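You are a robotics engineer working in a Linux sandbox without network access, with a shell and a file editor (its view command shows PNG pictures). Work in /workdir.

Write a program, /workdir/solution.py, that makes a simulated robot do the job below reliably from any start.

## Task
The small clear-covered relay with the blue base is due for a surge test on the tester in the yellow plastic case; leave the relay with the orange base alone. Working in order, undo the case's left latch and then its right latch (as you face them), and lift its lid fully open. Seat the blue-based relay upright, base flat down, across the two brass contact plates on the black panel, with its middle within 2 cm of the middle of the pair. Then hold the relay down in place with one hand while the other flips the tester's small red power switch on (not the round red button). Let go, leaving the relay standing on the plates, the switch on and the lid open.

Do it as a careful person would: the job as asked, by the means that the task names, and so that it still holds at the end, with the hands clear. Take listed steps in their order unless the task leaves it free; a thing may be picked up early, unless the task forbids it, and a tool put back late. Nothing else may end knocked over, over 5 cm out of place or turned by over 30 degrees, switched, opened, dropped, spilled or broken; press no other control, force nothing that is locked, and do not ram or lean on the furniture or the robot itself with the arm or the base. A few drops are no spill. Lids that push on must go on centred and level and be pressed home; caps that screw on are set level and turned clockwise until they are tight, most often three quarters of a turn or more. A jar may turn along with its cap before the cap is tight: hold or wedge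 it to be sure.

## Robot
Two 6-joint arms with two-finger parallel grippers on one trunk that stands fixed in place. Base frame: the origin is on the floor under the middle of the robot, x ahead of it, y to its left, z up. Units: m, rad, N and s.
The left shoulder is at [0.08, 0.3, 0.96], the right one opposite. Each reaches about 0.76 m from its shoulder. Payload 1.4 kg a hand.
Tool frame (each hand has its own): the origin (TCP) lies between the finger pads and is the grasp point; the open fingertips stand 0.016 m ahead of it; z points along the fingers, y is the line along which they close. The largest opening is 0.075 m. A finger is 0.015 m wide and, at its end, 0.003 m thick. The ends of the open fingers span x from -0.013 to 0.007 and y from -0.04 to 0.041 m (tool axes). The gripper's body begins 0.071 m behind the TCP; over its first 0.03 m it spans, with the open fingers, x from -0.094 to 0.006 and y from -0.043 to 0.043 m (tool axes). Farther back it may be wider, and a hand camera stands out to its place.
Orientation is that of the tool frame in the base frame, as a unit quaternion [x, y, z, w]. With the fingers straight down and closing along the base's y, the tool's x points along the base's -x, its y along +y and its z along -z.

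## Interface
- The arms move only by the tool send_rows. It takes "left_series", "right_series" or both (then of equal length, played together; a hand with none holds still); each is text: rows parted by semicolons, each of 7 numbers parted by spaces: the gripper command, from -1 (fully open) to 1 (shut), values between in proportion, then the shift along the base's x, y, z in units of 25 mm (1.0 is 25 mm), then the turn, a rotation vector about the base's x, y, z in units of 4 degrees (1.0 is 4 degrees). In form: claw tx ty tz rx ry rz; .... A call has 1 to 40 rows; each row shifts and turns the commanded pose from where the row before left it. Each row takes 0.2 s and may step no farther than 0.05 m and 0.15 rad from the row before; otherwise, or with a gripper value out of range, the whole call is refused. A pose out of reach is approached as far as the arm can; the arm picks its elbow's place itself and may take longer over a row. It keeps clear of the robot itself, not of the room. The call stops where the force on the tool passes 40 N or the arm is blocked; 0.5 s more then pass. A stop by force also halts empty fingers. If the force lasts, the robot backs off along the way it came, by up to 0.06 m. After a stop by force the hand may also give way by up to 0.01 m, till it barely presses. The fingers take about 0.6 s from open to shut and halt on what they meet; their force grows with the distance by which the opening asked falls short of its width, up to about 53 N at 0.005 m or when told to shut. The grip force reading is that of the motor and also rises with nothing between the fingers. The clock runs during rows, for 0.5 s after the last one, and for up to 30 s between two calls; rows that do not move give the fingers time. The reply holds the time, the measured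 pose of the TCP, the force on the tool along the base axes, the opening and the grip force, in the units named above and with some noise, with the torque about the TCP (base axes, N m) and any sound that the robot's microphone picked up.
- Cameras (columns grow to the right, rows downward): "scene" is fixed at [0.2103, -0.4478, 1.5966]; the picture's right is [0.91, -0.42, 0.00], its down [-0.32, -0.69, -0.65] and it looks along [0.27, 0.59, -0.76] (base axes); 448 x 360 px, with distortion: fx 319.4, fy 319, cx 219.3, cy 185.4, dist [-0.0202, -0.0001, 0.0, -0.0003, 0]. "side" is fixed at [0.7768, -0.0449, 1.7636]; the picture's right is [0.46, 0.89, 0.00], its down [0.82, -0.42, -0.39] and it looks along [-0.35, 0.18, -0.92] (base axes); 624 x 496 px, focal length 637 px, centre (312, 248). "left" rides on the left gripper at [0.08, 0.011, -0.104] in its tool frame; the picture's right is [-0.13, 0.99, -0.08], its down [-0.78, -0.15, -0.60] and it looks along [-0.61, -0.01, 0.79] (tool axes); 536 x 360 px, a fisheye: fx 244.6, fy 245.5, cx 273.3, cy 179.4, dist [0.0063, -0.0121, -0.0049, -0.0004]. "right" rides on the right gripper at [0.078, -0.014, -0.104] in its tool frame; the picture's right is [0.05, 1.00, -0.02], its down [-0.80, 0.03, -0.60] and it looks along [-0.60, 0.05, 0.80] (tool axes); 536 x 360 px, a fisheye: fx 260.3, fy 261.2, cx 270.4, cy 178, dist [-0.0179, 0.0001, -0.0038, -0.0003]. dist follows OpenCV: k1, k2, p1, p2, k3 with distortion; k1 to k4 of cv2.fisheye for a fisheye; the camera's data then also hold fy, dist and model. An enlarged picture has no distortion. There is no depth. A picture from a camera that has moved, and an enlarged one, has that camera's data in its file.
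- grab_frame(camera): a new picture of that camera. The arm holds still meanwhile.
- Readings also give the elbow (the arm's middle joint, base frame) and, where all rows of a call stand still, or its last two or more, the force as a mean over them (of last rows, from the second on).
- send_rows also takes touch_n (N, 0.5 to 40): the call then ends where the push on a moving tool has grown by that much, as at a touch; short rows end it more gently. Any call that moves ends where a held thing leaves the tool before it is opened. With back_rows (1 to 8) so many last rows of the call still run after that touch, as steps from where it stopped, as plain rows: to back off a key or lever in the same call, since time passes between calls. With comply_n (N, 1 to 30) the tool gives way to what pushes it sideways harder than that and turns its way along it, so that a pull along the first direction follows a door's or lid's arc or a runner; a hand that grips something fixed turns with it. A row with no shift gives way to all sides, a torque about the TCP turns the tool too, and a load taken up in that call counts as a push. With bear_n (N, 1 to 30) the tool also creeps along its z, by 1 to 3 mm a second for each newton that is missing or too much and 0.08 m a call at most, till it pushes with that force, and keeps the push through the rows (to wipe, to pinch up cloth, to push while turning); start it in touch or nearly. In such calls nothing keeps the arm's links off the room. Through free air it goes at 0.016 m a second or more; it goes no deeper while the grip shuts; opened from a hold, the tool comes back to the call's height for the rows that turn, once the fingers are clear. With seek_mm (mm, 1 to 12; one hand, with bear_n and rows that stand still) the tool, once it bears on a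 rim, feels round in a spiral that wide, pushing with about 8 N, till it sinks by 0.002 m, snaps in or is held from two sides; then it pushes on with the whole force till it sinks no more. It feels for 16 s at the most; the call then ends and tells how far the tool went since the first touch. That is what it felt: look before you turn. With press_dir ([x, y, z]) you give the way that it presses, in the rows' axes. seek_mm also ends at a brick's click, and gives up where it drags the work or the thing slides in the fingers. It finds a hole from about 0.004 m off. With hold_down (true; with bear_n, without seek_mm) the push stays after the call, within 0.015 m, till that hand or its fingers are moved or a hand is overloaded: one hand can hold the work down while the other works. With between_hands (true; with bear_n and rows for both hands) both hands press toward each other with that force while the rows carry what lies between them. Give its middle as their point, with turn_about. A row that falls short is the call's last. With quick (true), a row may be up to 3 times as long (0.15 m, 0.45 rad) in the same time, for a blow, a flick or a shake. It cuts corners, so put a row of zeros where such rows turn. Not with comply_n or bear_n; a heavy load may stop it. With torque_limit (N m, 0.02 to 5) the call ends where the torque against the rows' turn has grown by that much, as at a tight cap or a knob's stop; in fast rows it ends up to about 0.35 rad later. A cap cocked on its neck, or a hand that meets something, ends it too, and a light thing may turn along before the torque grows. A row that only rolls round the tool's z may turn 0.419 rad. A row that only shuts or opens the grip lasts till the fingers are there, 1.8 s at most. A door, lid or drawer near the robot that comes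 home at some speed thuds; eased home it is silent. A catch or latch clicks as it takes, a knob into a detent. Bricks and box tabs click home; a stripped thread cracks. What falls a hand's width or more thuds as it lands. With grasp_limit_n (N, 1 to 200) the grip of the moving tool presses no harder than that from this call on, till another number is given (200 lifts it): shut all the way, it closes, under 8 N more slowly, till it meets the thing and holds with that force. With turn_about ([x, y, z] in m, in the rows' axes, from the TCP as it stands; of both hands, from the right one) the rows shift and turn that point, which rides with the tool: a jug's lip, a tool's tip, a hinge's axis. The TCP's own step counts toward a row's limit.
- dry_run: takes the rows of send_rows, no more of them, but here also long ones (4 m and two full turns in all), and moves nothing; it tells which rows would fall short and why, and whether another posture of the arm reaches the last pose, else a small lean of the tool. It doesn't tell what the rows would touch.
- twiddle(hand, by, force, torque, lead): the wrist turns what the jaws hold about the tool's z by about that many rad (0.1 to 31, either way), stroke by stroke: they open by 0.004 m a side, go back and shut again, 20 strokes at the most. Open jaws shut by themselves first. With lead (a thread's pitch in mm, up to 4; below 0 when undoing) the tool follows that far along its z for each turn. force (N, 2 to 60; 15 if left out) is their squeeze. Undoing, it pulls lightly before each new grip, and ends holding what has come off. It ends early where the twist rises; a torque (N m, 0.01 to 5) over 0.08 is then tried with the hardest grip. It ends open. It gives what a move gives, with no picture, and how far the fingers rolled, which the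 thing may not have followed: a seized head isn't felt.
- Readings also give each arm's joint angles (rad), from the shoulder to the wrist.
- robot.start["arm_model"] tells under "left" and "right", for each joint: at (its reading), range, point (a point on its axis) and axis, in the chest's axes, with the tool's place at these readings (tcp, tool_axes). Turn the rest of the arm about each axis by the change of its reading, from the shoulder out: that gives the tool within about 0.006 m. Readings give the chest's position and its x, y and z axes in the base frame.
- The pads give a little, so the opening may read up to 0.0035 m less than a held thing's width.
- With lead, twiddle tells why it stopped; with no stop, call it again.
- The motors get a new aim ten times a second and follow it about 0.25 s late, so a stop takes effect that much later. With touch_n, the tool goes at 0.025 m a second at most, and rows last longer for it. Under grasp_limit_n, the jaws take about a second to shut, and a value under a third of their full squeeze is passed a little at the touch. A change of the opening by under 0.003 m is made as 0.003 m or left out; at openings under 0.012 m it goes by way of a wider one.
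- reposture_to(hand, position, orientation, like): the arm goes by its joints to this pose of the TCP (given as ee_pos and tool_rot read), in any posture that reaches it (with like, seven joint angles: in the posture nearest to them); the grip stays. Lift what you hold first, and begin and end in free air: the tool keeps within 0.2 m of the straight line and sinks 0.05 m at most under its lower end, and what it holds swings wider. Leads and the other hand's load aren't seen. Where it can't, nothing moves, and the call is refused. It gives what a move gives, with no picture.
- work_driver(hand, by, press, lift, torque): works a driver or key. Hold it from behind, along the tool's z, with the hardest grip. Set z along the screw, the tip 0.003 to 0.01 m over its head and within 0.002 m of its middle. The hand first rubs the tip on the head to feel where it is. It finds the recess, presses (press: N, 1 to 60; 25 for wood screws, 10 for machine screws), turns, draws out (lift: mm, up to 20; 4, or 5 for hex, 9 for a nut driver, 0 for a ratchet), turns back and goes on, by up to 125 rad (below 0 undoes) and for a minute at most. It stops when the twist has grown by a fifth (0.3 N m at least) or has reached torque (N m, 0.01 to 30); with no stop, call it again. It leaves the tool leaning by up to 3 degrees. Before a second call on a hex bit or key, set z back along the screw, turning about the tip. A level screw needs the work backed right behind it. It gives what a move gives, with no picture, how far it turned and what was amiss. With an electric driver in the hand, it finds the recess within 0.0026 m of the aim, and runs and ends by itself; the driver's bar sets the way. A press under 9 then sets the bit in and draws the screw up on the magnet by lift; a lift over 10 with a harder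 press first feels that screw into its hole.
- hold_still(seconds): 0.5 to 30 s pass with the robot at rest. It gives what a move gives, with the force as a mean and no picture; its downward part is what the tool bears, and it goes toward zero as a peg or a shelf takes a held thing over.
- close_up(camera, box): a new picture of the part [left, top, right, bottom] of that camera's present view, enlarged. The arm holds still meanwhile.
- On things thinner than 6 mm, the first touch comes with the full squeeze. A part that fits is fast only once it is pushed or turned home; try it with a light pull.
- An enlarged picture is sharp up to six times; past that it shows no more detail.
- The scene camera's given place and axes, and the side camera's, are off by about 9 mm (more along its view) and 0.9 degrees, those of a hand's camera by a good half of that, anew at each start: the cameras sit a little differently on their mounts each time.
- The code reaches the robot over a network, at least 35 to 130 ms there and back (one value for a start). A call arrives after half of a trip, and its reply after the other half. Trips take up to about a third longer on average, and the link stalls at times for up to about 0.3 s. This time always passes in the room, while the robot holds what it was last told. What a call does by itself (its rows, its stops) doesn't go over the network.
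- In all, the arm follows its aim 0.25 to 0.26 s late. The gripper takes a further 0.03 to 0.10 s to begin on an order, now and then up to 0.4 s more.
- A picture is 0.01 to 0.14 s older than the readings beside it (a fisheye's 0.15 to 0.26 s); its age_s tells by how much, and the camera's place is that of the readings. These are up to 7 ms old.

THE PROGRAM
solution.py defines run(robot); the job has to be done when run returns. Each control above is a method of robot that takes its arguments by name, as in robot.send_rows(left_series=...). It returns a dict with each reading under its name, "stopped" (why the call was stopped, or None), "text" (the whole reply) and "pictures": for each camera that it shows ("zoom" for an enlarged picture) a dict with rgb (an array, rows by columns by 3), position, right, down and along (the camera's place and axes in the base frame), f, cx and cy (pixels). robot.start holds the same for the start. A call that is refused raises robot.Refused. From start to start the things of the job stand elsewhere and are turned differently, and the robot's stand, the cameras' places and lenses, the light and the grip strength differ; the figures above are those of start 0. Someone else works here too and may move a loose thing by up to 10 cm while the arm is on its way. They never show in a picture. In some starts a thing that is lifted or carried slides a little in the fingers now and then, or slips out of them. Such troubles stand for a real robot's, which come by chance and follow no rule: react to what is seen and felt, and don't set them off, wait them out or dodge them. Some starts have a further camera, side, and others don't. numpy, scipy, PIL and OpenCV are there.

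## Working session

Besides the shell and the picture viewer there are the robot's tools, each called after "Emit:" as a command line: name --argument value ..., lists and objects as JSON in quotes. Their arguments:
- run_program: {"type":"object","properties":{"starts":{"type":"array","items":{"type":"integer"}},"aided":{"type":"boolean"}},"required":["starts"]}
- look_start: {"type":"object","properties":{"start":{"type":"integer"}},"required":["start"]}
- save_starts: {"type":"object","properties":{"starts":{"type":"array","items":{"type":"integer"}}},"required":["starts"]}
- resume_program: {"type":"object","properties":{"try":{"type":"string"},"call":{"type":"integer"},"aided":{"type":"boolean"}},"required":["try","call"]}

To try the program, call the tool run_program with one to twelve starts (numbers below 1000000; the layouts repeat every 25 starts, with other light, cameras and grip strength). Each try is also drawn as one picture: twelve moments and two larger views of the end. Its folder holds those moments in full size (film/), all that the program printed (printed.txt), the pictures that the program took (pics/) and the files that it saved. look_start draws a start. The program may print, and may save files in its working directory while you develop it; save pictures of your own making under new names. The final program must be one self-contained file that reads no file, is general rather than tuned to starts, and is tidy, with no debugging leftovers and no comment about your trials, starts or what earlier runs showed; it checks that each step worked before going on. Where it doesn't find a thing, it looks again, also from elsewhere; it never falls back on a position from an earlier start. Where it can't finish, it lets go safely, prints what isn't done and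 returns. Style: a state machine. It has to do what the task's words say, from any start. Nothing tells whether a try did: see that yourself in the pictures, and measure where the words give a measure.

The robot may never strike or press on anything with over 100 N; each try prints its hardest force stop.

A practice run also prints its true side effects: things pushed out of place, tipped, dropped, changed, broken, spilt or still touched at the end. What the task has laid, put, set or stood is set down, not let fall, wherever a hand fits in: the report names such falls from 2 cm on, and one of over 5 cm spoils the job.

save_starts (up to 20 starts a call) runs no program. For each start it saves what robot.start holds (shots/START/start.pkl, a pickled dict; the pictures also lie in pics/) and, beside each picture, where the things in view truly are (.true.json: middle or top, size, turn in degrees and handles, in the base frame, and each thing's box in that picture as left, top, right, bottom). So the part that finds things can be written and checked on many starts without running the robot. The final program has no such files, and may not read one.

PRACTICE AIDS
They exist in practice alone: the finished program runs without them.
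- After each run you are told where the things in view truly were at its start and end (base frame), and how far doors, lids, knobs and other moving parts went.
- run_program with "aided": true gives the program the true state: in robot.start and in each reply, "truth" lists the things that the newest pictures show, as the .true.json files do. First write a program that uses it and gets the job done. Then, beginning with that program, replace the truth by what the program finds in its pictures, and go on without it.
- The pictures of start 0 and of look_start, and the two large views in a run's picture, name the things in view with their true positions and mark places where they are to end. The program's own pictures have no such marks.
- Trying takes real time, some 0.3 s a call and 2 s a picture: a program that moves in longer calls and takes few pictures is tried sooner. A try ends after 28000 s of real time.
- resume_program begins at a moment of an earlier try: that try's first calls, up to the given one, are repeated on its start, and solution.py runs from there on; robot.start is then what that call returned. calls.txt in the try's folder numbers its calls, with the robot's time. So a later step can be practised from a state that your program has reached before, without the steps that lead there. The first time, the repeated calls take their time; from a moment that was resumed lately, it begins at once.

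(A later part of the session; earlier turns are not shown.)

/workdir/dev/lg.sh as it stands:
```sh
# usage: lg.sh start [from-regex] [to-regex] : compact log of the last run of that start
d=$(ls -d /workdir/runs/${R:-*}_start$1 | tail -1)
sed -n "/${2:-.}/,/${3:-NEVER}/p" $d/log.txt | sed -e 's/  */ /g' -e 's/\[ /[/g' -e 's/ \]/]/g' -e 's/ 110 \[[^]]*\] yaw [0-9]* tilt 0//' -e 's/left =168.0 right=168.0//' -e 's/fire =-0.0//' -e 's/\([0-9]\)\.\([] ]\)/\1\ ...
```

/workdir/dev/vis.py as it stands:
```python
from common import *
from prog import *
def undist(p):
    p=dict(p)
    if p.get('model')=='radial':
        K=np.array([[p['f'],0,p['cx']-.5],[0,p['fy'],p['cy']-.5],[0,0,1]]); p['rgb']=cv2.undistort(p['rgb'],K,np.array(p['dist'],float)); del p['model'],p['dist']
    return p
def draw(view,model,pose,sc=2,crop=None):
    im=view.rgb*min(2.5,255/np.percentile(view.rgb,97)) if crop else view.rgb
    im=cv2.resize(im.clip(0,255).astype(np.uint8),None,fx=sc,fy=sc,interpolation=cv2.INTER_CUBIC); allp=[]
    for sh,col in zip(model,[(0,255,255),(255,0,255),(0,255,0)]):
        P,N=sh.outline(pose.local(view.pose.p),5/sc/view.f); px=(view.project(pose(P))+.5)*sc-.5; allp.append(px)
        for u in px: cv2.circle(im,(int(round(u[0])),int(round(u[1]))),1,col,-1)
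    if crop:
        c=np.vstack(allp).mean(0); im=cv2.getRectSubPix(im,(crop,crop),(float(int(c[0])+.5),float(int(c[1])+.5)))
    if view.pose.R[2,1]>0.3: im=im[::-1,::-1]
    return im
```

```bash
cd /workdir; cat src/c_motion.py
```

```text
# ------------------------------------------------------------------------------------------------------ motion

JOINT_LOW = np.array([-2.58, -1.536, 0.24, -1.536, -1.536, -2.059])
JOINT_HIGH = np.array([2.58, 2.059, 3.054, 1.536, 1.536, 2.059])
STIFFNESS = np.array([80, 80, 80, 10, 10, 10.0])
SHOULDER_OUT, UPPER_ARM, FOREARM, FOREARM_BEND, WRIST_LINK = 0.02, 0.264, 0.25224, 0.24017, 0.074
WRIST_TO_TCP = mm(44, 0, 166.3)
TIP = mm(0, 0, 16)
FULL_OPENING = 0.075

# Spheres (x, y, z, radius in mm, tool frame) that wrap one finger, whose pad is at y = 0, and the rest of the hand.
FINGER_SPHERES = np.array([(3, 2, 14, 2), (-3, 2, 14, 2), (3, 3, 2, 3), (-13, 3, 2, 3), (3, 4, -10, 4),
                           (-23, 4, -10, 4), (-10, 4, -10, 4), (0, 7, -25, 7), (-17, 7, -25, 7), (-35, 7, -26, 7),
                           (-3, 10, -45, 11), (-28, 10, -45, 11), (-54, 10, -45, 11), (-82, 10, -60, 11)]) * MM
HAND_SPHERES = np.array([(x, y, -84, 18) for x in (-10, -44, -78) for y in (-30, 0, 30)]
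                        + [(-44, 0, -115, 36), (-44, 0, -165, 42), (40, 0, -125, 15), (5, 0, -135, 15)]) * MM
CAMERA_RADIUS = 0.021


class Setback(Exception):
    """A step could not be done, or did not have its effect."""


def tool_axes(heading, tilt, roll=0.0):
    """The tool's axes when its fingers lean by tilt from straight down toward a heading; takes arrays too."""
    return turn(Z, heading) @ turn(Y, np.pi - np.asarray(tilt)) @ turn(Z, roll)


def grid(*ranges):
    """Every combination of some lists of angles in degrees, as one flat array in radians for each list."""
    return [values.ravel() * DEG for values in np.meshgrid(*ranges)]


class Box:
    """An obstacle: a box with corners given in mm in the frame of a pose."""

    def __init__(self, pose, low, high):
        self.pose, self.half = pose @ Pose((mm(*low) + mm(*high)) / 2), (mm(*high) - mm(*low)) / 2

    def distance(self, points):
        beyond = abs(self.pose.local(points)) - self.half
        return norm(np.maximum(beyond, 0), axis=-1) + np.minimum(beyond.max(-1), 0)


class Hollow:
    """An obstacle: one box with another cut out of it."""

    def __init__(self, solid, hole):
        self.solid, self.hole = solid, hole

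    def distance(self, points):
        return np.maximum(self.solid.distance(points), -self.hole.distance(points))


class Balls:
    """An obstacle made of spheres."""

    def __init__(self, centres, radii):
        self.centres, self.radii = centres, radii

    def distance(self, points):
        squares = (points ** 2).sum(-1)[..., None] - 2 * points @ self.centres.T + (self.centres ** 2).sum(-1)
        return (np.sqrt(np.maximum(squares, 0)) - self.radii).min(-1)


class Rig:
    """The link to the robot: it keeps the newest readings and the sounds heard."""

    def __init__(self, robot):
        self.robot, self.readings, self.sounds = robot, dict(robot.start), []

    def call(self, control, **arguments):
        try:
            reply = getattr(self.robot, control)(**arguments)
        except self.robot.Refused as refusal:
            raise Setback(f"{control} was refused: {refusal}") from None
        self.readings.update(reply)
        if reply.get("heard"):
            self.sounds.append(str(reply["heard"]))
        return reply

    def clicked(self):
        return "click" in " ".join(self.sounds)


class Camera:
    """One of the robot's cameras. Its views get the pose that it is believed to have."""

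    def __init__(self, rig, name):
        self.rig, self.name, self.whole = rig, name, View(rig.robot.start["pictures"][name])

    def view(self, point=None, radius=None):
        """A new view; with a point and a radius, an enlarged one of that ball if it is in sight."""
        picture = None
        if point is not None:
            half = self.whole.f * np.arctan(radius / norm(point - self.whole.pose.p))
            low, high = np.clip(self.whole.project(point) + [[-half], [half]], 0, self.whole.size).astype(int)
            if (high - low).min() > max(half / 2, 12):
                reply = self.rig.call("close_up", camera=self.name, box=low.tolist() + high.tolist())
                picture = reply["pictures"]["zoom"]
        view = View(picture or self.rig.call("grab_frame", camera=self.name)["pictures"][self.name])
        view.pose = self.whole.pose
        return view


class Arm:
    """One arm. Its methods take and give true poses: the readings, corrected by what the hand's camera last saw."""

    def __init__(self, rig, side):
        self.rig, self.side = rig, side
        self.foot = np.add(rig.readings["chest position"], [*rig.readings["arm_model"][side]["point"][0][:2], 0])
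        self.offset, self.skew = np.zeros(3), np.eye(3)
        self.aim = self.reading()
        self.opening = min(self.gap(), FULL_OPENING)
        self.camera = Camera(rig, side)
        self.mount = self.aim.inverse() @ self.camera.whole.pose
        self.load = np.zeros((0, 4))
        self.random = np.random.default_rng(0)

    def reading(self):
        readings = self.rig.readings
        return Pose(readings[self.side + "_ee_pos"], Rotation.from_quat(readings[self.side + "_tool_rot"]).as_matrix())

    def corrected(self, pose):
        return Pose(pose.p + self.offset, pose.R @ self.skew)

    def pose(self):
        return self.corrected(self.reading())

    def gap(self):
        return self.rig.readings[self.side + "_opening"]

    def distance(self, point):
        return norm((point - self.foot)[:2])

    def joints(self, p, R):
        """The joint angles for a tool pose, or for many. Beyond the arm's reach the elbow comes out of its range."""
        R = R @ self.skew.T
        wrist = p - self.offset - R @ WRIST_TO_TCP - self.foot
        yaw = np.arctan2(wrist[..., 1], wrist[..., 0])
        M = turn(Z, -yaw) @ R
        pitch = np.arctan2(M[..., 0, 2], M[..., 2, 2]) % (2 * np.pi)
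        out = np.hypot(wrist[..., 0], wrist[..., 1]) - SHOULDER_OUT - WRIST_LINK * np.sin(pitch)
        up = wrist[..., 2] - WRIST_LINK * np.cos(pitch)
        cosine = (out ** 2 + up ** 2 - UPPER_ARM ** 2 - FOREARM ** 2) / (2 * UPPER_ARM * FOREARM)
        bend = np.arccos(np.clip(cosine, -1, 1))
        lift = np.arctan2(out, up) - np.arctan2(FOREARM * np.sin(bend), UPPER_ARM + FOREARM * np.cos(bend))
        elbow = bend + FOREARM_BEND - np.maximum(cosine - 1, 0)
        return np.stack([yaw, lift, elbow, pitch - lift - elbow, -np.arcsin(np.clip(M[..., 1, 2], -1, 1)),
                         np.arctan2(M[..., 1, 0], M[..., 1, 1])], -1)

    def links(self, q):
        """For joint angles: the TCP, the tool's axes, and the places of shoulder, elbow and wrist."""
        plane = turn(Z, q[..., 0])
        pitches = np.cumsum(q[..., 1:4], -1) - [0, FOREARM_BEND, 0]
        places = [self.foot + self.offset + SHOULDER_OUT * plane[..., 0]]
        for i, length in enumerate((UPPER_ARM, FOREARM, WRIST_LINK)):
            pitch = pitches[..., i, None]
            places.append(places[-1] + length * (np.sin(pitch) * plane[..., 0] + np.cos(pitch) * Z))
        R = plane @ turn(Y, pitches[..., 2]) @ turn(X, q[..., 4]) @ turn(Z, q[..., 5])
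        return places[-1] + R @ WRIST_TO_TCP, R @ self.skew, places[:3]

    def posture(self, pose=None):
        pose = pose or self.pose()
        return self.joints(pose.p, pose.R)

    def spheres(self, q, opening):
        """The centres and radii of spheres that wrap the fingers (first), the hand, its load and the arm."""
        finger = FINGER_SPHERES + [0, opening / 2, 0, 0]
        hand = np.vstack([finger, finger * [1, -1, 1, 1], HAND_SPHERES, [*self.mount.p, CAMERA_RADIUS], self.load])
        p, R, (shoulder, elbow, wrist) = self.links(q)
        arm = [elbow + share * (wrist - elbow) for share in (0, 0.25, 0.5, 0.75, 1)] + [(shoulder + 2 * elbow) / 3]
        centres = np.concatenate([p[..., None, :] + hand[:, :3] @ np.swapaxes(R, -1, -2), np.stack(arm, -2)], -2)
        return centres, np.r_[hand[:, 3], [0.045] * len(arm)]

    def clearance(self, q, obstacles, opening, touched=()):
        """The arm's distance from each obstacle and, leaving out the fingers, from each thing they may touch."""
        centres, radii = self.spheres(q, opening)
        skip = 2 * len(FINGER_SPHERES)
        gaps = [(thing.distance(centres) - radii).min(-1) for thing in obstacles]
        gaps += [(thing.distance(centres[..., skip:, :]) - radii[skip:]).min(-1) for thing in touched]
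        return np.stack(gaps, -1)

    def parts(self):
        """The fingers, the hand's body, the forearm and the upper arm, as convex parts that can hide things."""
        pose, (_, _, (shoulder, elbow, wrist)) = self.pose(), self.links(self.posture())
        hand = fingers(self.gap()) + [block((-94, -48, -101), (9, 48, -71)), block((-84, -38, -210), (-4, 38, -101))]
        knob = block((-40, -40, -40), (40, 40, 40))
        return [pose(part) for part in hand] + [np.vstack([knob + elbow, knob + end]) for end in (wrist, shoulder)]

    def view(self, point=None, radius=None):
        self.camera.whole.pose = self.pose() @ self.mount
        return self.camera.view(point, radius)

    def correct(self, motion):
        """Take note that the hand is really where that motion would put it."""
        pose, reading = motion @ self.pose(), self.reading()
        self.offset, self.skew = pose.p - reading.p, reading.R.T @ pose.R

    def forget_correction(self):
        self.offset, self.skew = np.zeros(3), np.eye(3)

    def send(self, poses, rest=0, **options):
        """Command one row for each pose, and some more that stand still."""
        claw = np.clip(1 - 2 * self.opening / FULL_OPENING, -1, 1)
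        aims = [Pose(pose.p - self.offset, pose.R @ self.skew.T) for pose in poses]
        aims += [aims[-1] if aims else self.aim] * rest
        for first in range(0, len(aims), 40):
            batch = aims[first:first + 40]
            rows = [np.r_[claw, (b.p - a.p) / 0.025, rotation_vector(b.R @ a.R.T) / (4 * DEG)]
                    for a, b in zip([self.aim] + batch, batch)]
            series = ";".join(" ".join(f"{value:.5f}" for value in row) for row in rows)
            reply = self.rig.call("send_rows", **{self.side + "_series": series}, **options)
            stopped = reply["stopped"] or next((reply[key] for key in reply if "out of reach" in key), None)
            self.aim = self.reading() if stopped else batch[-1]
            if stopped:
                raise Setback(f"the {self.side} arm was stopped: {stopped}")

    def line(self, *goals, step=0.012, **options):
        """Move the commanded pose straight from goal to goal, at most a step in each row."""
        poses = []
        for a, b in zip((self.corrected(self.aim),) + goals, goals):
            spin = rotation_vector(b.R @ a.R.T)
            count = int(max(norm(b.p - a.p) / step, norm(spin) / min(6 * step, 0.13))) + 1
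            poses += [Pose(a.p + (b.p - a.p) * k / count, turn(spin, k / count) @ a.R) for k in range(1, count + 1)]
        self.send(poses, **options)

    def grip(self, opening, **options):
        self.opening = opening
        self.send([], rest=3, **options)

    def settle(self, goal, tolerance=0.002, tries=5):
        """In free air, lead the soft joints on till the tool has really got to a goal close by."""
        for _ in range(tries):
            now, aim = self.pose(), self.corrected(self.aim)
            if norm(goal.p - now.p) < tolerance:
                break
            if norm(goal.p - aim.p) > 0.04:
                raise Setback(f"something holds the {self.side} hand back")
            self.line(Pose(aim.p + 0.8 * (goal.p - now.p), turn(rotation_vector(goal.R @ now.R.T), 0.5) @ aim.R))

    def nudge(self, by, **options):
        self.line(self.corrected(self.aim).shifted(by), **options)

    def reach(self, goal, **options):
        """Go straight to a goal through free air."""
        self.line(goal)
        self.settle(goal, **options)

    def feel(self, goal, direction, doubt):
        """Creep along a direction, keeping to the line through a goal. True if something near the goal stops it."""
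        trail = []
        for _ in range(30):
            miss = goal.p - self.pose().p
            trail.append(miss @ direction)
            if trail[-1] < -doubt:
                return False
            steps = 2 if trail[-1] < 0.004 else 3
            if len(trail) > steps + 1 and np.ptp(trail[-1 - steps:]) < (0.0012 * steps if trail[-1] < doubt else MM):
                return trail[-1] < doubt
            aside = miss - trail[-1] * direction
            self.nudge(direction * np.clip((trail[-1] - 0.004) / 2, 0.003, 0.012) + 0.5 * aside * (norm(aside) > MM))
        return False

    def leaning(self, pose, force):
        """The pose to command so that the springy joints push with a force while the tool stays at a pose."""
        q = self.posture(pose)
        levers = (self.links(q + 1e-5 * np.eye(6))[0] - self.links(q)[0]) / 1e-5
        return Pose(*self.links(q + levers @ force / STIFFNESS)[:2])

    def relax(self):
        """Stop pushing: command the pose that the tool is at."""
        self.line(self.pose())

    def route(self, goal, obstacles, opening, room):
        """Postures that lead to a goal with that much room to spare, found on a small random map; else None."""
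        ends = np.clip([self.posture(), self.posture(goal)], JOINT_LOW, JOINT_HIGH)
        end_room = self.clearance(ends, obstacles, opening) - 0.003
        metric = np.array([0.6, 0.6, 0.4, 0.25, 0.2, 0.1])

        def free(q):
            away = norm((q[:, None] - ends) * metric, axis=-1)[..., None]
            return (self.clearance(q, obstacles, opening) > np.minimum((end_room + 4 * room * away).min(1), room)).all(1)

        random = self.random
        p, R, _ = self.links(ends[0] + random.uniform(-0.3, 1.3, (300, 1)).clip(0, 1) * (ends[1] - ends[0]))
        wide = random.uniform(0.1, 1, (300, 1))
        via = self.joints(p + wide * (random.normal(0, 0.08, (300, 3)) + 0.2 * Z + 0.2 * (self.foot - p)), R)
        via = np.clip(via + wide * random.normal(0, 0.1, via.shape), JOINT_LOW + 0.1, JOINT_HIGH - 0.1)
        nodes = np.vstack([ends, via[free(via)][:70]])
        lengths = norm((nodes[:, None] - nodes) * metric, axis=-1)
        costs, cleared = lengths + 0.03, set()
        while True:
            total, parent = dijkstra(costs, indices=1, return_predecessors=True)
            if np.isinf(total[0]):
                return None
            chain = [0]
            while chain[-1] != 1:
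                chain.append(parent[chain[-1]])
            legs = {(a, b): np.linspace(nodes[a], nodes[b], int(lengths[a, b] / 0.012) + 2)[1:]
                    for a, b in zip(chain, chain[1:])}
            for (a, b), leg in legs.items():
                if (a, b) in cleared or free(leg).all():
                    cleared.add((a, b))
                else:
                    costs[a, b] = costs[b, a] = np.inf
            if cleared.issuperset(legs):
                return np.vstack(list(legs.values()))

    def travel(self, goal, obstacles, opening=None, speed=1.0):
        """Go to a goal round the obstacles, easing off at both ends."""
        opening = self.opening if opening is None else opening
        for room in (0.03, 0.02, 0.01):
            way = self.route(goal, obstacles, max(opening, self.gap()), room)
            if way is not None:
                break
        else:
            raise Setback(f"the {self.side} arm has no free way")
        way = np.vstack([self.posture(), way])
        p, R, _ = self.links(way)
        spins = norm(rotation_vector(R[1:] @ np.swapaxes(R[:-1], 1, 2)), axis=1)
        rows = np.r_[0, np.maximum(norm(np.diff(p, axis=0), axis=1) / 0.04, spins / 0.12).cumsum()] / speed
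        paces = np.arange(int(rows[-1]) + 3)
        paces = np.minimum(np.minimum(paces, paces[::-1]) + 1, 3).cumsum()
        q = np.column_stack([np.interp(paces / paces[-1] * rows[-1], rows, column) for column in way.T])
        self.opening = opening
        self.line(*(Pose(*pose) for pose in zip(*self.links(q)[:2])), step=0.048)
```

```bash
cd /workdir/dev; R=032 sh lg.sh 112 'OPEN_LID ->' | cut -c1-220 | head -90; cat wrap.py | head -120
```

```text
[66] == OPEN_LID -> SEAT_RELAY cpu 40 t 143 TRUE case [617.4 140.9 757] -47.0  lid=105.0 24 [106.8 -256.2 28] yaw 43 tilt 0 power=-18.0 
[67] fit track_tester scene 0.72 moved [0 -2.1 0] [0 0 -0]
[68] l travel/travel 15 tip [87.4 -273.6 96.2] h-49 t55 y-138 F [-3.4 0.2 2] gap 56.4 
[69] fit register left 0.53 moved [-12.9 -9.8 17.9] [1.1 -4.2 -1.1]
[69] corr l [24.5 9.1 -3.2] offset [16 14.8 -22.8] skew [-0.8 2 3.1]
[70] fit spot left 0.64 moved [16.8 4.3 1.7] [0 0 5.2]
[70] fit look_at_relay left 0.65 moved [0.2 0.1 -0.2] [0 0 0.2]
[70] fit look_at_relay left 0.74 moved [3.1 0.3 -2.5] [-1.2 5.5 -0.3]
[70] fit look_at_relay left 0.73 moved [3.1 0.2 -2.6] [-1.2 5.5 -0.5]
[70] fit look_at_relay left 0.75 moved [3.1 0.2 -2.6] [-1.1 5.6 -0.3]
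[70] corr l [-7 -1.4 -4.2] offset [9 13.4 -27] skew [-1.5 -3.6 4.4]
[70] relay [118.7 -239.9 29] h-186 t180 y47 TRUE case [617.4 140.9 757] -47.0  lid=105.0 24 [106.8 -256.2 28] yaw 43 tilt 0 power=-18.0 
[71] l move_relay/reach 3 tip [112.4 -248.6 66.9] h-44 t55 y-133 F [-12.7 1.8 1.8] gap 56.4 
[72] l reach/settle 1 tip [113 -246.3 62.5] h-44 t55 y-133 F [-6.9 0.2 1.1] gap 56.4 
[73] fit register left 0.54 moved [-35.5 -6.1 18.4] [1.3 -4.1 2.4]
[73] corr l [29.5 10.9 -7] offset [38.6 24.3 -34.1] skew [1.1 0.6 4.7]
[74] fit spot left 0.61 moved [26.6 12.1 -9] [0 -0 -2.3]
[74] fit look_at_relay left 0.66 moved [0.2 0 -0.1] [-0 0 0.2]
[74] fit look_at_relay left 0.72 moved [-0 -0.2 -0.1] [-2.6 1.8 -4.4]
[74] fit look_at_relay left 0.72 moved [-0.1 -0.2 -0] [-2.6 1.8 -4.5]
[74] fit look_at_relay left 0.72 moved [-0.1 -0.2 -0] [-2.6 1.8 -4.5]
[74] corr l [-1.5 -2 8.3] offset [37.1 22.4 -25.8] skew [-0.5 -1.3 6.8]
[74] relay [128.3 -212.5 29] h-200 t180 y40 TRUE case [617.4 140.9 757] -47.0  lid=105.0 24 [106.8 -256.2 28] yaw 43 tilt 0 power=-18.0 
[74] !! SETBACK the relay has moved TRUE case [617.4 140.9 757] -47.0  lid=105.0 24 [106.8 -256.2 28] yaw 43 tilt 0 power=-18.0 
[75] l let_go/relax 1 tip [126.6 -220.5 64.7] h-45 t53 y-137 F [-0.2 -0.2 0] gap 56.4 
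[76] l let_go/nudge 4 tip [107.2 -239.2 92.4] h-46 t52 y-138 F [6 -0.7 0] gap 56.4 
[77] r let_go/relax 1 tip [13.9 -451.9 343.8] h-14 t25 y-106 F [0 -2.8 -4.4] gap 0.0 
[78] l travel/travel 15 tip [-266 -160.9 340.5] h-59 t25 y-149 F [3.9 0.2 4.8] gap 56.4 
[79] fit track_tester scene 0.72 moved [0 -2.1 0] [0 0 0]
[80] l travel/travel 17 tip [113 -226.9 101.9] h-51 t50 y-139 F [-1.8 0.6 3.1] gap 56.4 
[81] fit register left 0.62 moved [44.4 6.1 5.5] [-0.7 0.3 -3.2]
[81] corr l [-31.2 -15 -9.2] offset [5.9 7.4 -35] skew [-3.3 -1.7 5.3]
[82] fit spot left 0.73 moved [-32.8 -15.5 -8.5] [-0 -0 1.7]
[82] fit look_at_relay left 0.79 moved [-0.1 -0 0] [-0 -0 0]
[82] fit look_at_relay left 0.80 moved [-0.1 0.2 0.1] [0.6 -0.2 1.2]
[82] fit look_at_relay left 0.80 moved [-0.1 0.2 0.1] [0.6 -0.2 1.2]
[82] fit look_at_relay left 0.80 moved [-0.1 0.2 0.1] [0.6 -0.2 1.2]
[82] corr l [0.3 0.9 8.5] offset [6.2 8.3 -26.5] skew [-2.9 -1.5 4.8]
[82] relay [116.9 -246.9 29] h20 t180 y43 TRUE case [617.4 140.9 757] -47.0  lid=105.0 24 [106.8 -256.2 28] yaw 43 tilt 0 power=-18.0 
[83] l move_relay/reach 3 tip [109.4 -255.7 65] h-47 t50 y-137 F [-8 1 0.8] gap 56.4 
[84] l reach/settle 1 tip [112 -252.2 63.7] h-47 t50 y-137 F [-1.6 -1.2 0.7] gap 56.4 
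[85] fit register left 0.52 moved [-38.5 -7 21] [1.6 -2.1 1.8]
[85] corr l [32.9 11.3 -11] offset [39.1 19.6 -37.5] skew [-0.5 0.6 4.6]
[86] fit spot left 0.59 moved [34.1 11.3 -12.4] [0 -0 0.3]
[86] fit look_at_relay left 0.66 moved [0.3 -0.1 -0.1] [0 -0 0.2]
[86] fit look_at_relay left 0.72 moved [-0.1 0 0.2] [-1.3 2.2 -1.6]
[86] fit look_at_relay left 0.72 moved [-0.1 0 0.2] [-1.3 2.3 -1.6]
[86] fit look_at_relay left 0.71 moved [-0.1 -0 0.2] [-1.3 2.3 -1.7]
[86] corr l [-1.8 -1 11.4] offset [37.3 18.6 -26.1] skew [-1.3 -1.5 5.7]
[86] relay [131.9 -214.4 29] h7 t180 y42 TRUE case [617.4 140.9 757] -47.0  lid=105.0 24 [106.8 -256.2 28] yaw 43 tilt 0 power=-18.0 
[86] !! SETBACK the relay has moved TRUE case [617.4 140.9 757] -47.0  lid=105.0 24 [106.8 -256.2 28] yaw 43 tilt 0 power=-18.0 
[87] l let_go/relax 1 tip [126.7 -224.1 65.2] h-49 t50 y-138 F [-6.3 1 0.3] gap 56.4 
[88] l let_go/nudge 4 tip [107.2 -240.6 95] h-49 t50 y-139 F [7.4 0.2 -1.3] gap 56.4 
[89] r let_go/relax 1 tip [14.4 -451.6 346.4] h-14 t25 y-106 F [-0.6 -2.9 -3.4] gap 0.0 
[90] l travel/travel 23 tip [-267.3 -157.9 342.4] h-60 t25 y-149 F [3.8 2.3 5.2] gap 56.4 
[91] fit track_tester scene 0.72 moved [0 -2.1 0] [0 0 -0]
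[92] l travel/travel 15 tip [107.1 -231 91.2] h-48 t55 y-138 F [-5.6 2.4 0.8] gap 56.4 
[93] fit register left 0.57 moved [0.7 0.4 17.1] [-0.1 -0.8 0.6]
[93] corr l [-1.8 0.5 -16.1] offset [35.6 19 -42.2] skew [-0.9 -0.7 6.1]
[94] fit spot left 0.77 moved [-6.2 -2.2 -15.6] [0 0 -0.5]
[94] fit look_at_relay left 0.77 moved [0 -0 -0] [0 0 -0]
[94] fit look_at_relay left 0.79 moved [1.6 -0.4 -1.3] [-0.1 3 -0.9]
[94] fit look_at_relay left 0.79 moved [1.6 -0.3 -1.3] [-0.1 3.1 -0.8]
[94] fit look_at_relay left 0.79 moved [1.7 -0.4 -1.3] [-0.1 3.1 -0.9]
[94] corr l [-3.8 -0.1 14.7] offset [31.8 18.9 -27.5] skew [-1 -3.7 6.4]
[94] relay [130.6 -219.5 29] h-229 t180 y40 TRUE case [617.4 140.9 757] -47.0  lid=105.0 24 [106.8 -256.2 28] yaw 43 tilt 0 power=-18.0 
[95] l move_relay/reach 3 tip [121.5 -228.3 65.4] h-50 t55 y-139 F [-8.7 0.7 -0.8] gap 56.4 
[96] l reach/settle 1 tip [125.3 -226.3 65.2] h-50 t56 y-138 F [-2.1 0.4 0.7] gap 56.4 
[97] fit register left 0.42 moved [-18.6 -3.7 19.7] [-0.6 -2 0.8]
[97] fit register left 0.42 moved [-19.3 -4 19.5] [-0.9 -2.1 0.4]
[98] fit spot left 0.72 moved [0.2 2.8 -0.4] [0 0 -0.1]
[98] fit look_at_relay left 0.72 moved [0 0 -0] [-0 -0 0.1]
[98] fit look_at_relay left 0.74 moved [-0.3 0.1 0.3] [0 -1.6 0.3]
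[98] fit look_at_relay left 0.74 moved [2.9 -0 -2] [1.6 3.8 2.4]
[98] fit look_at_relay left 0.74 moved [2.9 -0 -2] [1.6 3.8 2.4]
[98] corr l [1.3 0 0.7] offset [33.1 19 -26.8] skew [-1 -2.1 6.2]
[98] relay [128.5 -217.6 29] h-40 t180 y41 TRUE case [617.4 140.9 757] -47.0  lid=105.0 24 [106.8 -256.2 28] yaw 43 tilt 0 power=-18.0 
[99] l move_relay/nudge 4 tip [134.7 -209.4 32.2] h-50 t53 y-139 F [-6.5 0.8 2.1] gap 56.4 
[100] l move_relay/settle 1 tip [138.7 -209.8 35.2] h-50 t54 y-139 F [-2.7 -1.1 1.7] gap 56.4 
[101] l move_relay/settle 1 tip [138.5 -210.6 33.5] h-50 t55 y-139 F [0.6 -0.1 1.5] gap 56.4 
[102] l move_relay/settle 1 tip [134.7 -209.9 30] h-49 t54 y-140 F [7.4 -0.5 -1.8] gap 56.4 
[103] l move_relay/settle 1 tip [134.5 -210.9 29.8] h-49 t54 y-140 F [-0.7 -0.2 0.4] gap 56.4 
[104] l move_relay/settle 1 tip [134.4 -210.8 30.3] h-50 t55 y-140 F [7 0.1 -1.4] gap 56.4 
[105] l move_relay/grip 3 tip [132.9 -210.7 28.9] h-49 t54 y-141 F [-1.6 0.4 0.1] gap 34.7 
[106] l move_relay/nudge 3 tip [128.3 -211 52.8] h-48 t53 y-142 F [0.8 0.7 -3.4] gap 34.7 
[107] l travel/travel 3 tip [127.7 -202.2 57.2] h-56 t48 y-149 F [-5.3 -0.2 -2.8] gap 34.7 
[108] l travel/grip 3 tip [131.5 -202.1 63.5] h-56 t48 y-148 F [1.7 0.1 -1.7] gap 59.6 
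[109] l travel/grip 3 tip [133.5 -202.1 67.7] h-56 t49 y-148 F [2 -0.4 -0.3] gap 0.0 
[109] !! SETBACK practice drop TRUE case [617.4 140.9 757] -47.0  lid=105.0 24 [79.6 -267.7 28] yaw 33 tilt 0 power=-18.0 
[110] l let_go/relax 1 tip [132.7 -203.7 66.1] h-56 t49 y-148 F [-0.6 -0.9 -0.7] gap 0.0 


# ---- development wrapper (not part of the final program)
import pickle, time, traceback, sys
_LOG = open('log.txt', 'w'); _T = {}; _J = []; _V = []; _P = []
np.set_printoptions(suppress=True, linewidth=200, precision=1)
def _log(*a): print(f'[{_J[0].scene.rig.robot._n if _J else 0}]', *a, file=_LOG, flush=True)
def _true_case():
    try:
        a, b = (np.array(_T[f'surge counter tester {k} latch']['pivot']) for k in ('left', 'right')); hp = np.array(_T['surge counter tester lid']['pivot'])
        y = hp - (a + b) / 2; y[2] = 0; x = unit(unit(b - a) + np.cross(unit(y), Z)); y = np.cross(Z, x)
        return Pose(hp - 0.113 * y - 0.1 * Z, np.c_[x, y, Z])
    except KeyError: return None
def _truth():
    C = _true_case(); s = ''
    if C:
        s = f'TRUE case {C.p*1000} {bearing(C.R[:,0])/DEG:.1f}'
        for k, t in _T.items():
            if 'volt' in k: s += f" {k[:3]} {C.local(np.array(t['centre']))*1000} yaw {(t['yaw']-bearing(C.R[:,0])/DEG)%90:.0f} tilt {t['tilt']}"
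            elif 'now' in t and 'black' not in k: s += f" {k.replace('surge counter tester ','')[:5]}={t['now']}"
    return s
def _loc(pose, tip=False):
    T = _J[0].scene.tester or Pose(); P = T.inverse() @ pose; z = P.R[:, 2]
    return f"{(P(TIP) if tip else P.p)*1000} h{bearing(z)/DEG-90:.0f} t{np.arccos(np.clip(-z[2],-1,1))/DEG:.0f} y{bearing(P.R[:,0])/DEG:.0f}"
def _wrap(owner, name, after):
    old = getattr(owner, name) if owner else globals()[name]
    def new(*a, **k):
        r = old(*a, **k); after(r, *a, **k); return r
    setattr(owner, name, new) if owner else globals().__setitem__(name, new)
def _call(r, rig, control, **kw):
    for t in r.get('truth', []) or []: _T[t['name']] = t
    C = _true_case()
    if C and '24 volt relay' in _T:
        now = np.r_[C.p, C.local(np.array(_T['24 volt relay']['centre']))]
        if _P and (norm((now - _P[0])[3:]) > 0.004 and not any(len(a.load) for a in _J[0].scene.arms) and norm(np.array(_T['24 volt relay']['centre']) - _P[1]) > 0.002): _log('   MOVED relay', now[3:] * 1000, 'tilt', _T['24 volt relay']['tilt']); _P.clear()
        if not _P or any(len(a.load) for a in _J[0].scene.arms): _P[:] = [now, np.array(_T['24 volt relay']['centre'])]
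    if control == 'send_rows':
        side = 'left' if 'left_series' in kw else 'right'; arm = getattr(_J[0].scene, side)
        who = [f.name for f in traceback.extract_stack() if f.name not in ('new', '_call', 'send', 'line', 'run', '_dropping')][-2:]
        T = _J[0].scene.tester or Pose()
        _log('  ', side[0], '/'.join(who), kw[side + '_series'].count(';') + 1, 'tip', _loc(arm.pose(), True), 'F', np.array(r[side + '_force']) @ T.R, f'gap {arm.gap()*1000:.1f}', r.get('heard') or '', r['stopped'] or '')
_wrap(Rig, 'call', _call)
_Q = []
def _rows(r, rig, control, **kw):
    if control == 'send_rows':
        side = 'left' if 'left_series' in kw else 'right'; arm = getattr(_J[0].scene, side)
        _Q.append(dict(n=rig.robot._n, side=side, rows=kw[side + '_series'], who=[f.name for f in traceback.extract_stack()][-8:], aim=(arm.aim.p, arm.aim.R), foot=arm.foot, load=len(arm.load),
                       **{k: r[side + '_' + k] for k in ('ee_pos', 'tool_rot', 'force', 'wrist_torque', 'joint angles')}, stopped=r['stopped'], t=r['t']))
_wrap(Rig, 'call', _rows)
def _view(v, cam, *a): v.n, v.name = cam.rig.robot._n, cam.name; _V.append(v); v.fits = []; v.masks = [[]]; v.truth = dict(_T); v.tester = _J[0].scene.tester; v.lid = _J[0].scene.lid
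_wrap(Camera, 'view', _view)
_wrap(Scene, 'masked', lambda r, s, v: v.masks.append(r.hidden))
def _fit(r, view, model, guess, *a, **k):
    who = [f.name for f in traceback.extract_stack(limit=8) if f.name not in ('new', '_fit', '<genexpr>', '<listcomp>', 'best_of')][-1]
    if who not in ('find_relay', 'find_tester', 'support', 'measure_lid'):
        _log('   fit', who, view.name, f'{r[1]:.2f}', 'moved', (r[0].p - guess.p) * 1000, rotation_vector(r[0].R @ guess.R.T) / DEG)
        view.fits.append((who, (view.pose.p, view.pose.R), (r[0].p, r[0].R), r[1]))
_wrap(None, 'fit', _fit)
_wrap(None, 'find_tester', lambda r, v: _log('   find_tester', v.name, f'{r[1]:.2f}', r[0] and (r[0].p * 1000, round(bearing(r[0].R[:, 0]) / DEG, 1))))
def _fr(r, v, c, T, floor, *a):
    if r[0]: _log('   find_relay', v.name, c.__name__, f'{r[1]:.2f}', _loc(r[0])); v.fits.append((c.__name__, (v.pose.p, v.pose.R), (r[0].p, r[0].R), r[1]))
_wrap(None, 'find_relay', _fr)
_wrap(None, 'lid_angle', lambda r, *a: _log('   lid', round(r / DEG), _truth()))
_wrap(None, 'hasp_hangs_open', lambda r, *a: _log('   hasp', int(r), _truth()))
_wrap(Job, 'look_at_relay', lambda r, j, arm: _log('   relay', _loc(j.scene.relay), _truth()))
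_wrap(Arm, 'correct', lambda r, arm, m: _log('   corr', arm.side[0], (arm.pose().p - m.local(arm.pose().p)) * 1000, 'offset', arm.offset * 1000, 'skew', rotation_vector(arm.skew) / DEG))
for _s in State:
    if _s is not State.DONE: _wrap(Job, _s.name.lower(), lambda r, j, s=_s: _log('==', s.name, '->', r.name, f'cpu {time.process_time():.0f} t {j.scene.rig.readings["t"]:.0f}', _truth()))
_STOP = ''
def _stop(r, j, *a): assert not (_STOP and State[_STOP] in j.done), 'enough'
_wrap(Job, 'clear_hands', _stop)
_let_go = Job.let_go
def _lg(j): _log('!! SETBACK', sys.exc_info()[1], _truth()); _J.append(1); assert len(_J) <= _MAXSET + 1, 'enough'; _let_go(j)
Job.let_go = _lg
_MAXSET = 99
def run(robot):
    job = Job(robot); _J.append(job)
    try: job.run()
    except AssertionError: print('aborted')
    finally:
        print('calls', robot._n, 'cpu', round(time.process_time()))
        pickle.dump(_Q, open('rows.pkl', 'wb'))
        pickle.dump([dict(n=v.n, name=v.name, pose=(v.pose.p, v.pose.R), fits=v.fits, truth=v.truth, lid=v.lid, tester=v.tester and (v.tester.p, v.tester.R), hidden=[c.normals for c in v.masks[-1]]) for v in _V], open('views.pkl', 'wb'))
```

```bash
cd /workdir/dev; R=032 python3 sv.py 112 2 1.2 69 73 81 85 2>&1 | tail -3; ls ../runs | tail -5; ls ../runs/032* | head; grep -h -A3 "fit register" ../runs/032*/*/log.txt | head -0; cat ../src/b_sight.py
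```

```text
032_start109
032_start112
032_start115
032_start119
032_start122
../runs/032_start100:
calls.txt
film
film.png
log.txt
pics
printed.txt
rows.pkl
solution.py
views.pkl


# ------------------------------------------------------------------------------------------------------- sight

def yellow(r, g, b):
    return np.minimum(np.minimum(r - b, 2.5 * (g - b)), 4 * (r - 0.9 * g)) / (r + 100)


def not_yellow(r, g, b):
    return 0.4 - yellow(r, g, b)


def blue(r, g, b):
    return np.minimum(b - r, 2 * (b - g)) / (b + 15)


def red(r, g, b):
    return (r - g - 1.5 * np.maximum(g - b, 0)) / (r + 30)


def orange(r, g, b):
    return np.minimum(r - b, 2 * (r - 1.3 * g)) / (r + 30)


class View:
    """A picture with the pose and the lens of the camera that took it."""

    def __init__(self, picture):
        axes = np.column_stack([picture[key] for key in ("right", "down", "along")])
        self.pose = Pose(picture["position"], Rotation.from_matrix(axes).as_matrix())
        self.rgb = cv2.GaussianBlur(np.asarray(picture["rgb"], np.float32), (0, 0), 0.7)
        self.size = np.array(self.rgb.shape[1::-1])
        self.f = picture["f"]
        self.focal = np.array([self.f, picture.get("fy", self.f)])
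        self.centre = np.array([picture["cx"], picture["cy"]]) - 0.5
        self.fisheye = picture.get("model") == "fisheye"
        self.dist = np.array(picture.get("dist", (0, 0)), float)[:4 if self.fisheye else 2]
        self.hidden = []
        self.edge_of_field = np.cos(0.47 * self.size[0] / self.f) if self.fisheye else 0.0

    def spread(self, angle):
        """How far from the picture's centre, in focal lengths, the lens puts a ray at an angle to its axis."""
        r = np.minimum(angle, 1.45) if self.fisheye else np.tan(np.minimum(angle, 1.3))
        return r * (1 + sum(k * np.minimum(r, 1.3) ** (2 * i + 2) for i, k in enumerate(self.dist)))

    def project(self, points):
        d = self.pose.local(points)
        angle = np.arctan2(norm(d[..., :2], axis=-1), d[..., 2])
        return self.centre + self.focal * unit(d[..., :2]) * self.spread(angle)[..., None]

    def rays(self, pixels):
        flat, table = (pixels - self.centre) / self.focal, np.linspace(0, 1.3, 500)
        angle = np.interp(norm(flat, axis=-1), self.spread(table), table)[..., None]
        return np.concatenate([unit(flat) * np.sin(angle), np.cos(angle)], -1) @ self.pose.R.T

    def hide(self, parts):
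        """The same view, disregarding the picture where these convex parts are."""
        view = copy.copy(self)
        view.hidden = self.hidden + [Cone(self.pose.local(part), np.zeros(3)) for part in parts]
        return view

    def sample(self, points):
        """Red, green and blue as seen toward rows of points; NaN outside the picture and where it is hidden."""
        pixels = self.project(points).astype(np.float32)
        seen = cv2.remap(self.rgb, pixels, None, cv2.INTER_LINEAR, borderValue=(np.nan,) * 3)
        rays = unit(self.pose.local(points))
        seen[covered(self.hidden, rays, 4 / self.f) | (rays[..., 2] < self.edge_of_field)] = np.nan
        return np.moveaxis(seen, -1, 0)


class Cone:
    """The outline of a convex part as seen from an eye: its corners, and the outward normal of each side."""

    def __init__(self, part, eye):
        rays = part - eye
        axis = unit(unit(rays).mean(0))
        for _ in range(20):
            worst = unit(rays[np.argmin(unit(rays) @ axis)])
            if worst @ axis > 0.05:
                break
            axis = unit(axis + 0.1 * worst)
        u = unit(np.cross(axis, np.eye(3)[np.argmin(abs(axis))]))
        flat = rays @ np.column_stack([u, np.cross(axis, u)]) / np.maximum(rays @ axis, 1e-4)[:, None]
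        self.corners = rays[cv2.convexHull(flat.astype(np.float32), returnPoints=False).ravel()]
        self.normals = unit(np.cross(np.roll(self.corners, -1, 0), self.corners))

    def covers(self, rays, slack=0.0):
        return (unit(rays) @ self.normals.T).max(-1) < slack

    def rim(self, spacing):
        """Rays spread evenly along the outline, with their normals."""
        ends = np.roll(self.corners, -1, 0)
        spans = norm(unit(ends) - unit(self.corners), axis=1)
        place = np.interp(np.arange(spacing / 2, spans.sum(), spacing), np.r_[0, spans.cumsum()],
                          np.arange(len(spans) + 1))
        side, share = place.astype(int), (place % 1)[:, None]
        a, b = self.corners[side], ends[side]
        weight_a, weight_b = (1 - share) / norm(a, axis=1)[:, None], share / norm(b, axis=1)[:, None]
        return (a * weight_a + b * weight_b) / (weight_a + weight_b), self.normals[side]


def covered(cones, rays, slack=0.0):
    hit = np.zeros(rays.shape[:-1], bool)
    for cone in cones:
        hit |= cone.covers(rays, slack)
    return hit


EDGE_PLACES = np.arange(-8, 9)


def edge_profiles(view, colour, points, normals, step):
    """How clearly a colour (None: any) ends at EDGE_PLACES, in steps of that angle along each point's normal."""
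    rays = points - view.pose.p
    across = points[:, None] + (normals * norm(rays, axis=1)[:, None])[:, None] * np.arange(-11.5, 12)[:, None] * step
    one, two = (view.sample(across + side * step * np.cross(rays, normals)[:, None]) for side in (-0.7, 0.7))
    seen = (one + two) / 2
    strength = norm(sliding_window_view(seen, 8, axis=2) @ [0, 0, 0.2, 0.8, -0.8, -0.2, 0, 0], axis=0)
    slant = norm(sliding_window_view(one - two, 8, axis=2) @ [0, 0, 0, 0.5, 0.5, 0, 0, 0], axis=0)
    strength = np.maximum(strength - (1 if colour else 2.5) * slant, 0)
    strength /= norm(np.nan_to_num(seen), axis=0).max(1, keepdims=True) + 30
    if colour:
        tint = sliding_window_view(np.log(np.clip(colour(*seen), 0.08, 1) + 0.1), 8, axis=1)
        strength *= np.clip((tint[..., :3].max(-1) - tint[..., 5:].mean(-1)) / 0.4, 0, 1)
    else:
        strength = np.maximum(strength - 0.015, 0)
    nearby = sliding_window_view(np.pad(strength, ((0, 0), (2, 2)), "edge"), 5, axis=1).max(-1)
    return (strength / (nearby + 1e-6)) ** 3 * nearby / (nearby + 0.02)


class Shape:
    """Convex parts of one colour. A well (its floor and its mouth) is a hollow in them with a floor of another."""

    def __init__(self, colour, parts, well=()):
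        self.colour, self.parts, self.well = colour, parts, well

    def outline(self, eye, spacing):
        """Points round the shape as seen from an eye, and the normals that lead off the shape there."""
        cones, well = [Cone(part, eye) for part in self.parts], [Cone(part, eye) for part in self.well]
        found = []
        for cone in cones:
            rays, normals = cone.rim(spacing)
            free = ~covered([other for other in cones if other is not cone], rays, -1e-5)
            found.append(np.hstack([rays + eye, normals])[free])
        for cone, other in zip(well, well[::-1]):
            rays, normals = cone.rim(spacing)
            found.append(np.hstack([rays + eye, -normals])[other.covers(rays)])
        return np.hsplit(np.vstack(found), 2)

    def trace(self, view, pose, spacing, step):
        """The outline of the shape at a pose, and the edges that a view has near it."""
        points, normals = self.outline(pose.local(view.pose.p), spacing)
        points, normals = pose(points), normals @ pose.R.T
        return points, normals, edge_profiles(view, self.colour, points, normals, step)


class Band(Shape):
    """The sides of a relay's base that face the eye. Their short ends tell the most, so those count several times."""

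    def outline(self, eye, spacing):
        facing = [side for side in self.parts if unit(eye - side.mean(0))[:2] @ unit(side.mean(0)[:2]) > 0.15]
        points, normals = Shape(self.colour, facing or [RELAY_BASE]).outline(eye, spacing / 2)
        counts = np.where(abs(normals[:, 2]) < 0.2, 4 if facing else 1, 1)
        return np.repeat(points, counts, 0), np.repeat(normals, counts, 0)


def tester_model(lid_angle):
    """The shut tester, or the open one with what is on its panel."""
    if not lid_angle:
        return [Shape(yellow, BODY + LID + [SEAM])]
    return [Shape(yellow, BODY + [lid_swing(lid_angle)(part) for part in LID], WELL),
            Shape(yellow, [PLATE_PAIR]), Shape(None, [DISPLAY]), Shape(red, [FIRE_BUTTON])]


def relay_model(colour, close=False):
    """A relay. From close by, the top of its base is left out: the cover takes its colour away."""
    return [Shape(None, [RELAY_BASE, RELAY_COVER]), Band(colour, RELAY_SIDES) if close else Shape(colour, [RELAY_BASE])]


def fit(view, model, guess, shift, tilt, pivot=None, search=0.03, starts=1):
    """Move a model (a list of shapes) from a guessed pose till its outlines lie on the edges of their colours.

    shift and tilt tell how far the guess may be off, along and about the base's axes (about the pivot), and search
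    tells that as an angle in the picture. Gives the pose and its support: how much of the outline lies on an edge.
    """
    pivot = guess.p if pivot is None else pivot
    spread = np.r_[np.broadcast_to(shift, 3), np.broadcast_to(tilt, 3)]
    pixel = 1 / view.f
    spacing = np.arctan(norm(np.ptp(np.vstack(model[0].parts), axis=0)) / norm(guess.p - view.pose.p)) / 100

    def moved(change):
        return swing(pivot, turn(change[3:] * spread[3:])).shifted(change[:3] * spread[:3]) @ guess

    results = []
    for change in np.vstack([np.zeros(6), np.random.default_rng(0).normal(0, 0.7, (starts - 1, 6))]):
        for step in np.r_[np.geomspace(max(search / 6, pixel), pixel, 5), pixel]:
            pose, before = moved(change), change
            traces = [shape.trace(view, pose, spacing, step) for shape in model]
            points, normals, edges = (np.vstack(column) for column in zip(*traces))
            in_view, edges = np.isfinite(edges[:, 8]).sum(), np.nan_to_num(edges)
            slopes = np.hstack([normals, np.cross(points - pivot, normals)]) * spread
            slopes /= norm(points - view.pose.p, axis=1)[:, None] * step
            for width in np.geomspace(4, 1, 12):
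                apart = EDGE_PLACES - (slopes @ (change - before))[:, None]
                pull = edges * np.exp(-(apart / width) ** 2 / 2)
                miss = (pull * apart).sum(1) / (pull.sum(1) + 1e-9)
                weighted = slopes.T * 0.1 * pull.max(1)
                change = change + np.linalg.solve(weighted @ slopes + np.eye(6), weighted @ miss - change)
        support = (edges * (abs(apart) < 1.5)).max(1).sum() / max(in_view, 0.3 * len(points))
        results.append((moved(change), support - 0.003 * change @ change))
    return best_of(results)


def blobs(view, mask):
    """The patches of a mask, largest first: the ray to each and its solid angle."""
    _, _, stats, middles = cv2.connectedComponentsWithStats(mask.astype(np.uint8))
    rays, beside, below = (view.rays(middles[1:] + pixel) for pixel in ((0, 0), (1, 0), (0, 1)))
    sizes = stats[1:, cv2.CC_STAT_AREA] * norm(np.cross(beside - rays, below - rays), axis=1)
    return [(rays[i], sizes[i]) for i in np.argsort(-sizes)[:40] if not covered(view.hidden, rays[i] @ view.pose.R)]


def best_of(findings):
    return max(findings, key=lambda finding: finding[1], default=(None, 0.0))


def find_tester(view):
    """The shut tester's pose, without any guess, and its support."""
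    findings = []
    for ray, size in blobs(view, yellow(*cv2.split(view.rgb)) > 0.27)[:2]:
        shown_area = 0.066 * abs(ray[2]) + 0.042 * norm(ray[:2])
        for hidden_share in (0, 0.3):
            middle = view.pose.p + ray * np.sqrt(shown_area * (1 - hidden_share) / size)
            if norm(middle[:2]) < 1.2:
                findings += [fit(view, tester_model(0), Pose(middle - 0.072 * Z, turn(Z, yaw)), 0.1, 0.3 * Z, search=0.08)
                             for yaw in bearing(middle) + np.arange(-170, -9, 20) * DEG]
    return best_of(findings)


def resting_axes():
    """Guesses at the ways a relay can rest: upright (the first three), on its top, and on a side."""
    square, around = np.arange(3) * 30 * DEG, np.arange(12) * 30 * DEG
    return np.vstack([turn(Z, square), turn(Z, square) @ turn(X, np.pi), turn(Z, around) @ turn(X, np.pi / 2)])


def relay_likeness(view, colour, pose):
    """From 0 to 1: whether a relay at a pose would have the colour on its base, and not on the far end of its cover."""
    eye = pose.local(view.pose.p)
    face = np.array([mm(18, y, -21) for y in range(-14, 15, 7)])
    sides = [face @ R.T for R in turn(Z, np.arange(4) * np.pi / 2) if eye @ R[:, 0] > 0.3 * norm(eye[:2])]
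    top = np.array([mm(x, y, 29) for x in (-10, 0, 10) for y in (-10, 0, 10)])
    base_tint, top_tint = (np.nan_to_num(colour(*view.sample(pose(points)[None]))) for points in (np.vstack(sides), top))
    return np.clip((base_tint - max(np.median(top_tint), 0)) / 0.2, 0, 1).mean()


def find_relay(view, colour, tester, floor, inside, ways):
    """A relay with a base of that colour that rests at a height in the tester's frame, in a place that is inside."""
    tint = colour(*cv2.split(view.rgb))
    findings = []
    for ray, size in blobs(view, (tint > 0.17) & (tint > cv2.blur(np.maximum(tint, 0), (61, 61)) + 0.1)):
        for R in ways:
            middle_height = tester.p[2] + floor + abs(R[2]) @ RELAY_HALF
            base = R @ (RELAY_BASE.mean(0) - 0.01 * unit(ray @ R * [1, 1, 0]))
            distance = (middle_height + base[2] - view.pose.p[2]) / min(ray[2], -0.01)
            guess = Pose(view.pose.p + ray * distance - base, R)
            if ray[2] < -0.15 and 2e-5 < size * distance ** 2 < 2.5e-3 and inside(tester.local(guess.p)):
                pose, support = fit(view, relay_model(colour), guess, mm(15, 15, 4), 0.4 * Z, search=0.015 / distance)
                in_view = np.isfinite(view.sample(pose(np.vstack([RELAY_BASE, RELAY_COVER]))[None])).mean()
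                findings.append((pose, support * np.sqrt(in_view * relay_likeness(view, colour, pose))))
        if len(findings) > 50:
            break
    return best_of(findings)


def hasp_hangs_open(view, tester, name):
    """Whether a hasp's yellow legs and tab show against the table, swung down below their pivot."""
    frame = [(x, 0, r) for x in (-11, 11) for r in (34, 40, 46)] + [(x, -5, 51) for x in (-8, -4, 0, 4, 8)]
    beside = [(x, 0, r) for x in (-20, 20) for r in (34, 40, 46, 52)]
    body = [Cone(tester(part), view.pose.p) for part in BODY + LID]
    for angle in np.arange(100, 170, 4) * DEG:
        points = (tester @ Pose(on_hasp(name, 0, 0), turn(X, angle)))(np.array(frame + beside) * MM)
        points = points + np.arange(-3, 4)[:, None, None] * MM * tester.R[:, 0]
        tint = np.ma.masked_invalid(np.maximum(yellow(*view.sample(points)), 0))
        tint[covered(body, points - view.pose.p, 0.01)] = np.ma.masked
        contrast = (tint[:, :len(frame)] - np.ma.median(tint[:, len(frame):]) - 0.08) / 0.12
        if np.ma.filled(contrast, 0).clip(0, 1).mean(1).max() > 0.6:
            return True
    return False


def lid_angle(sightings):
    """How far the lid stands open, from views that each come with the tester's pose in them."""
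    def support(angle):
        return sum(fit(view, [Shape(yellow, LID)], tester @ lid_swing(angle), 0.001, 0, search=0.01)[1] ** 2
                   for view, tester in sightings)

    rough = max(np.arange(0, 106, 5) * DEG, key=support)
    return max(rough + np.arange(-4, 5) * DEG, key=support) if rough else 0.0


def find_lever(view, tester):
    """Whether the switch's red lever leans back (on), and the tester's pose as the lever tells it."""
    (off, off_support), (on, on_support) = (fit(view, [Shape(red, [lever(state)])], tester, 0.0015, 0) for state in (0, 1))
    if max(off_support, on_support) < 0.25:
        return None, tester
    return (True, on) if on_support > off_support else (False, off)grep: ../runs/032*/*/log.txt: No such file or directory
```

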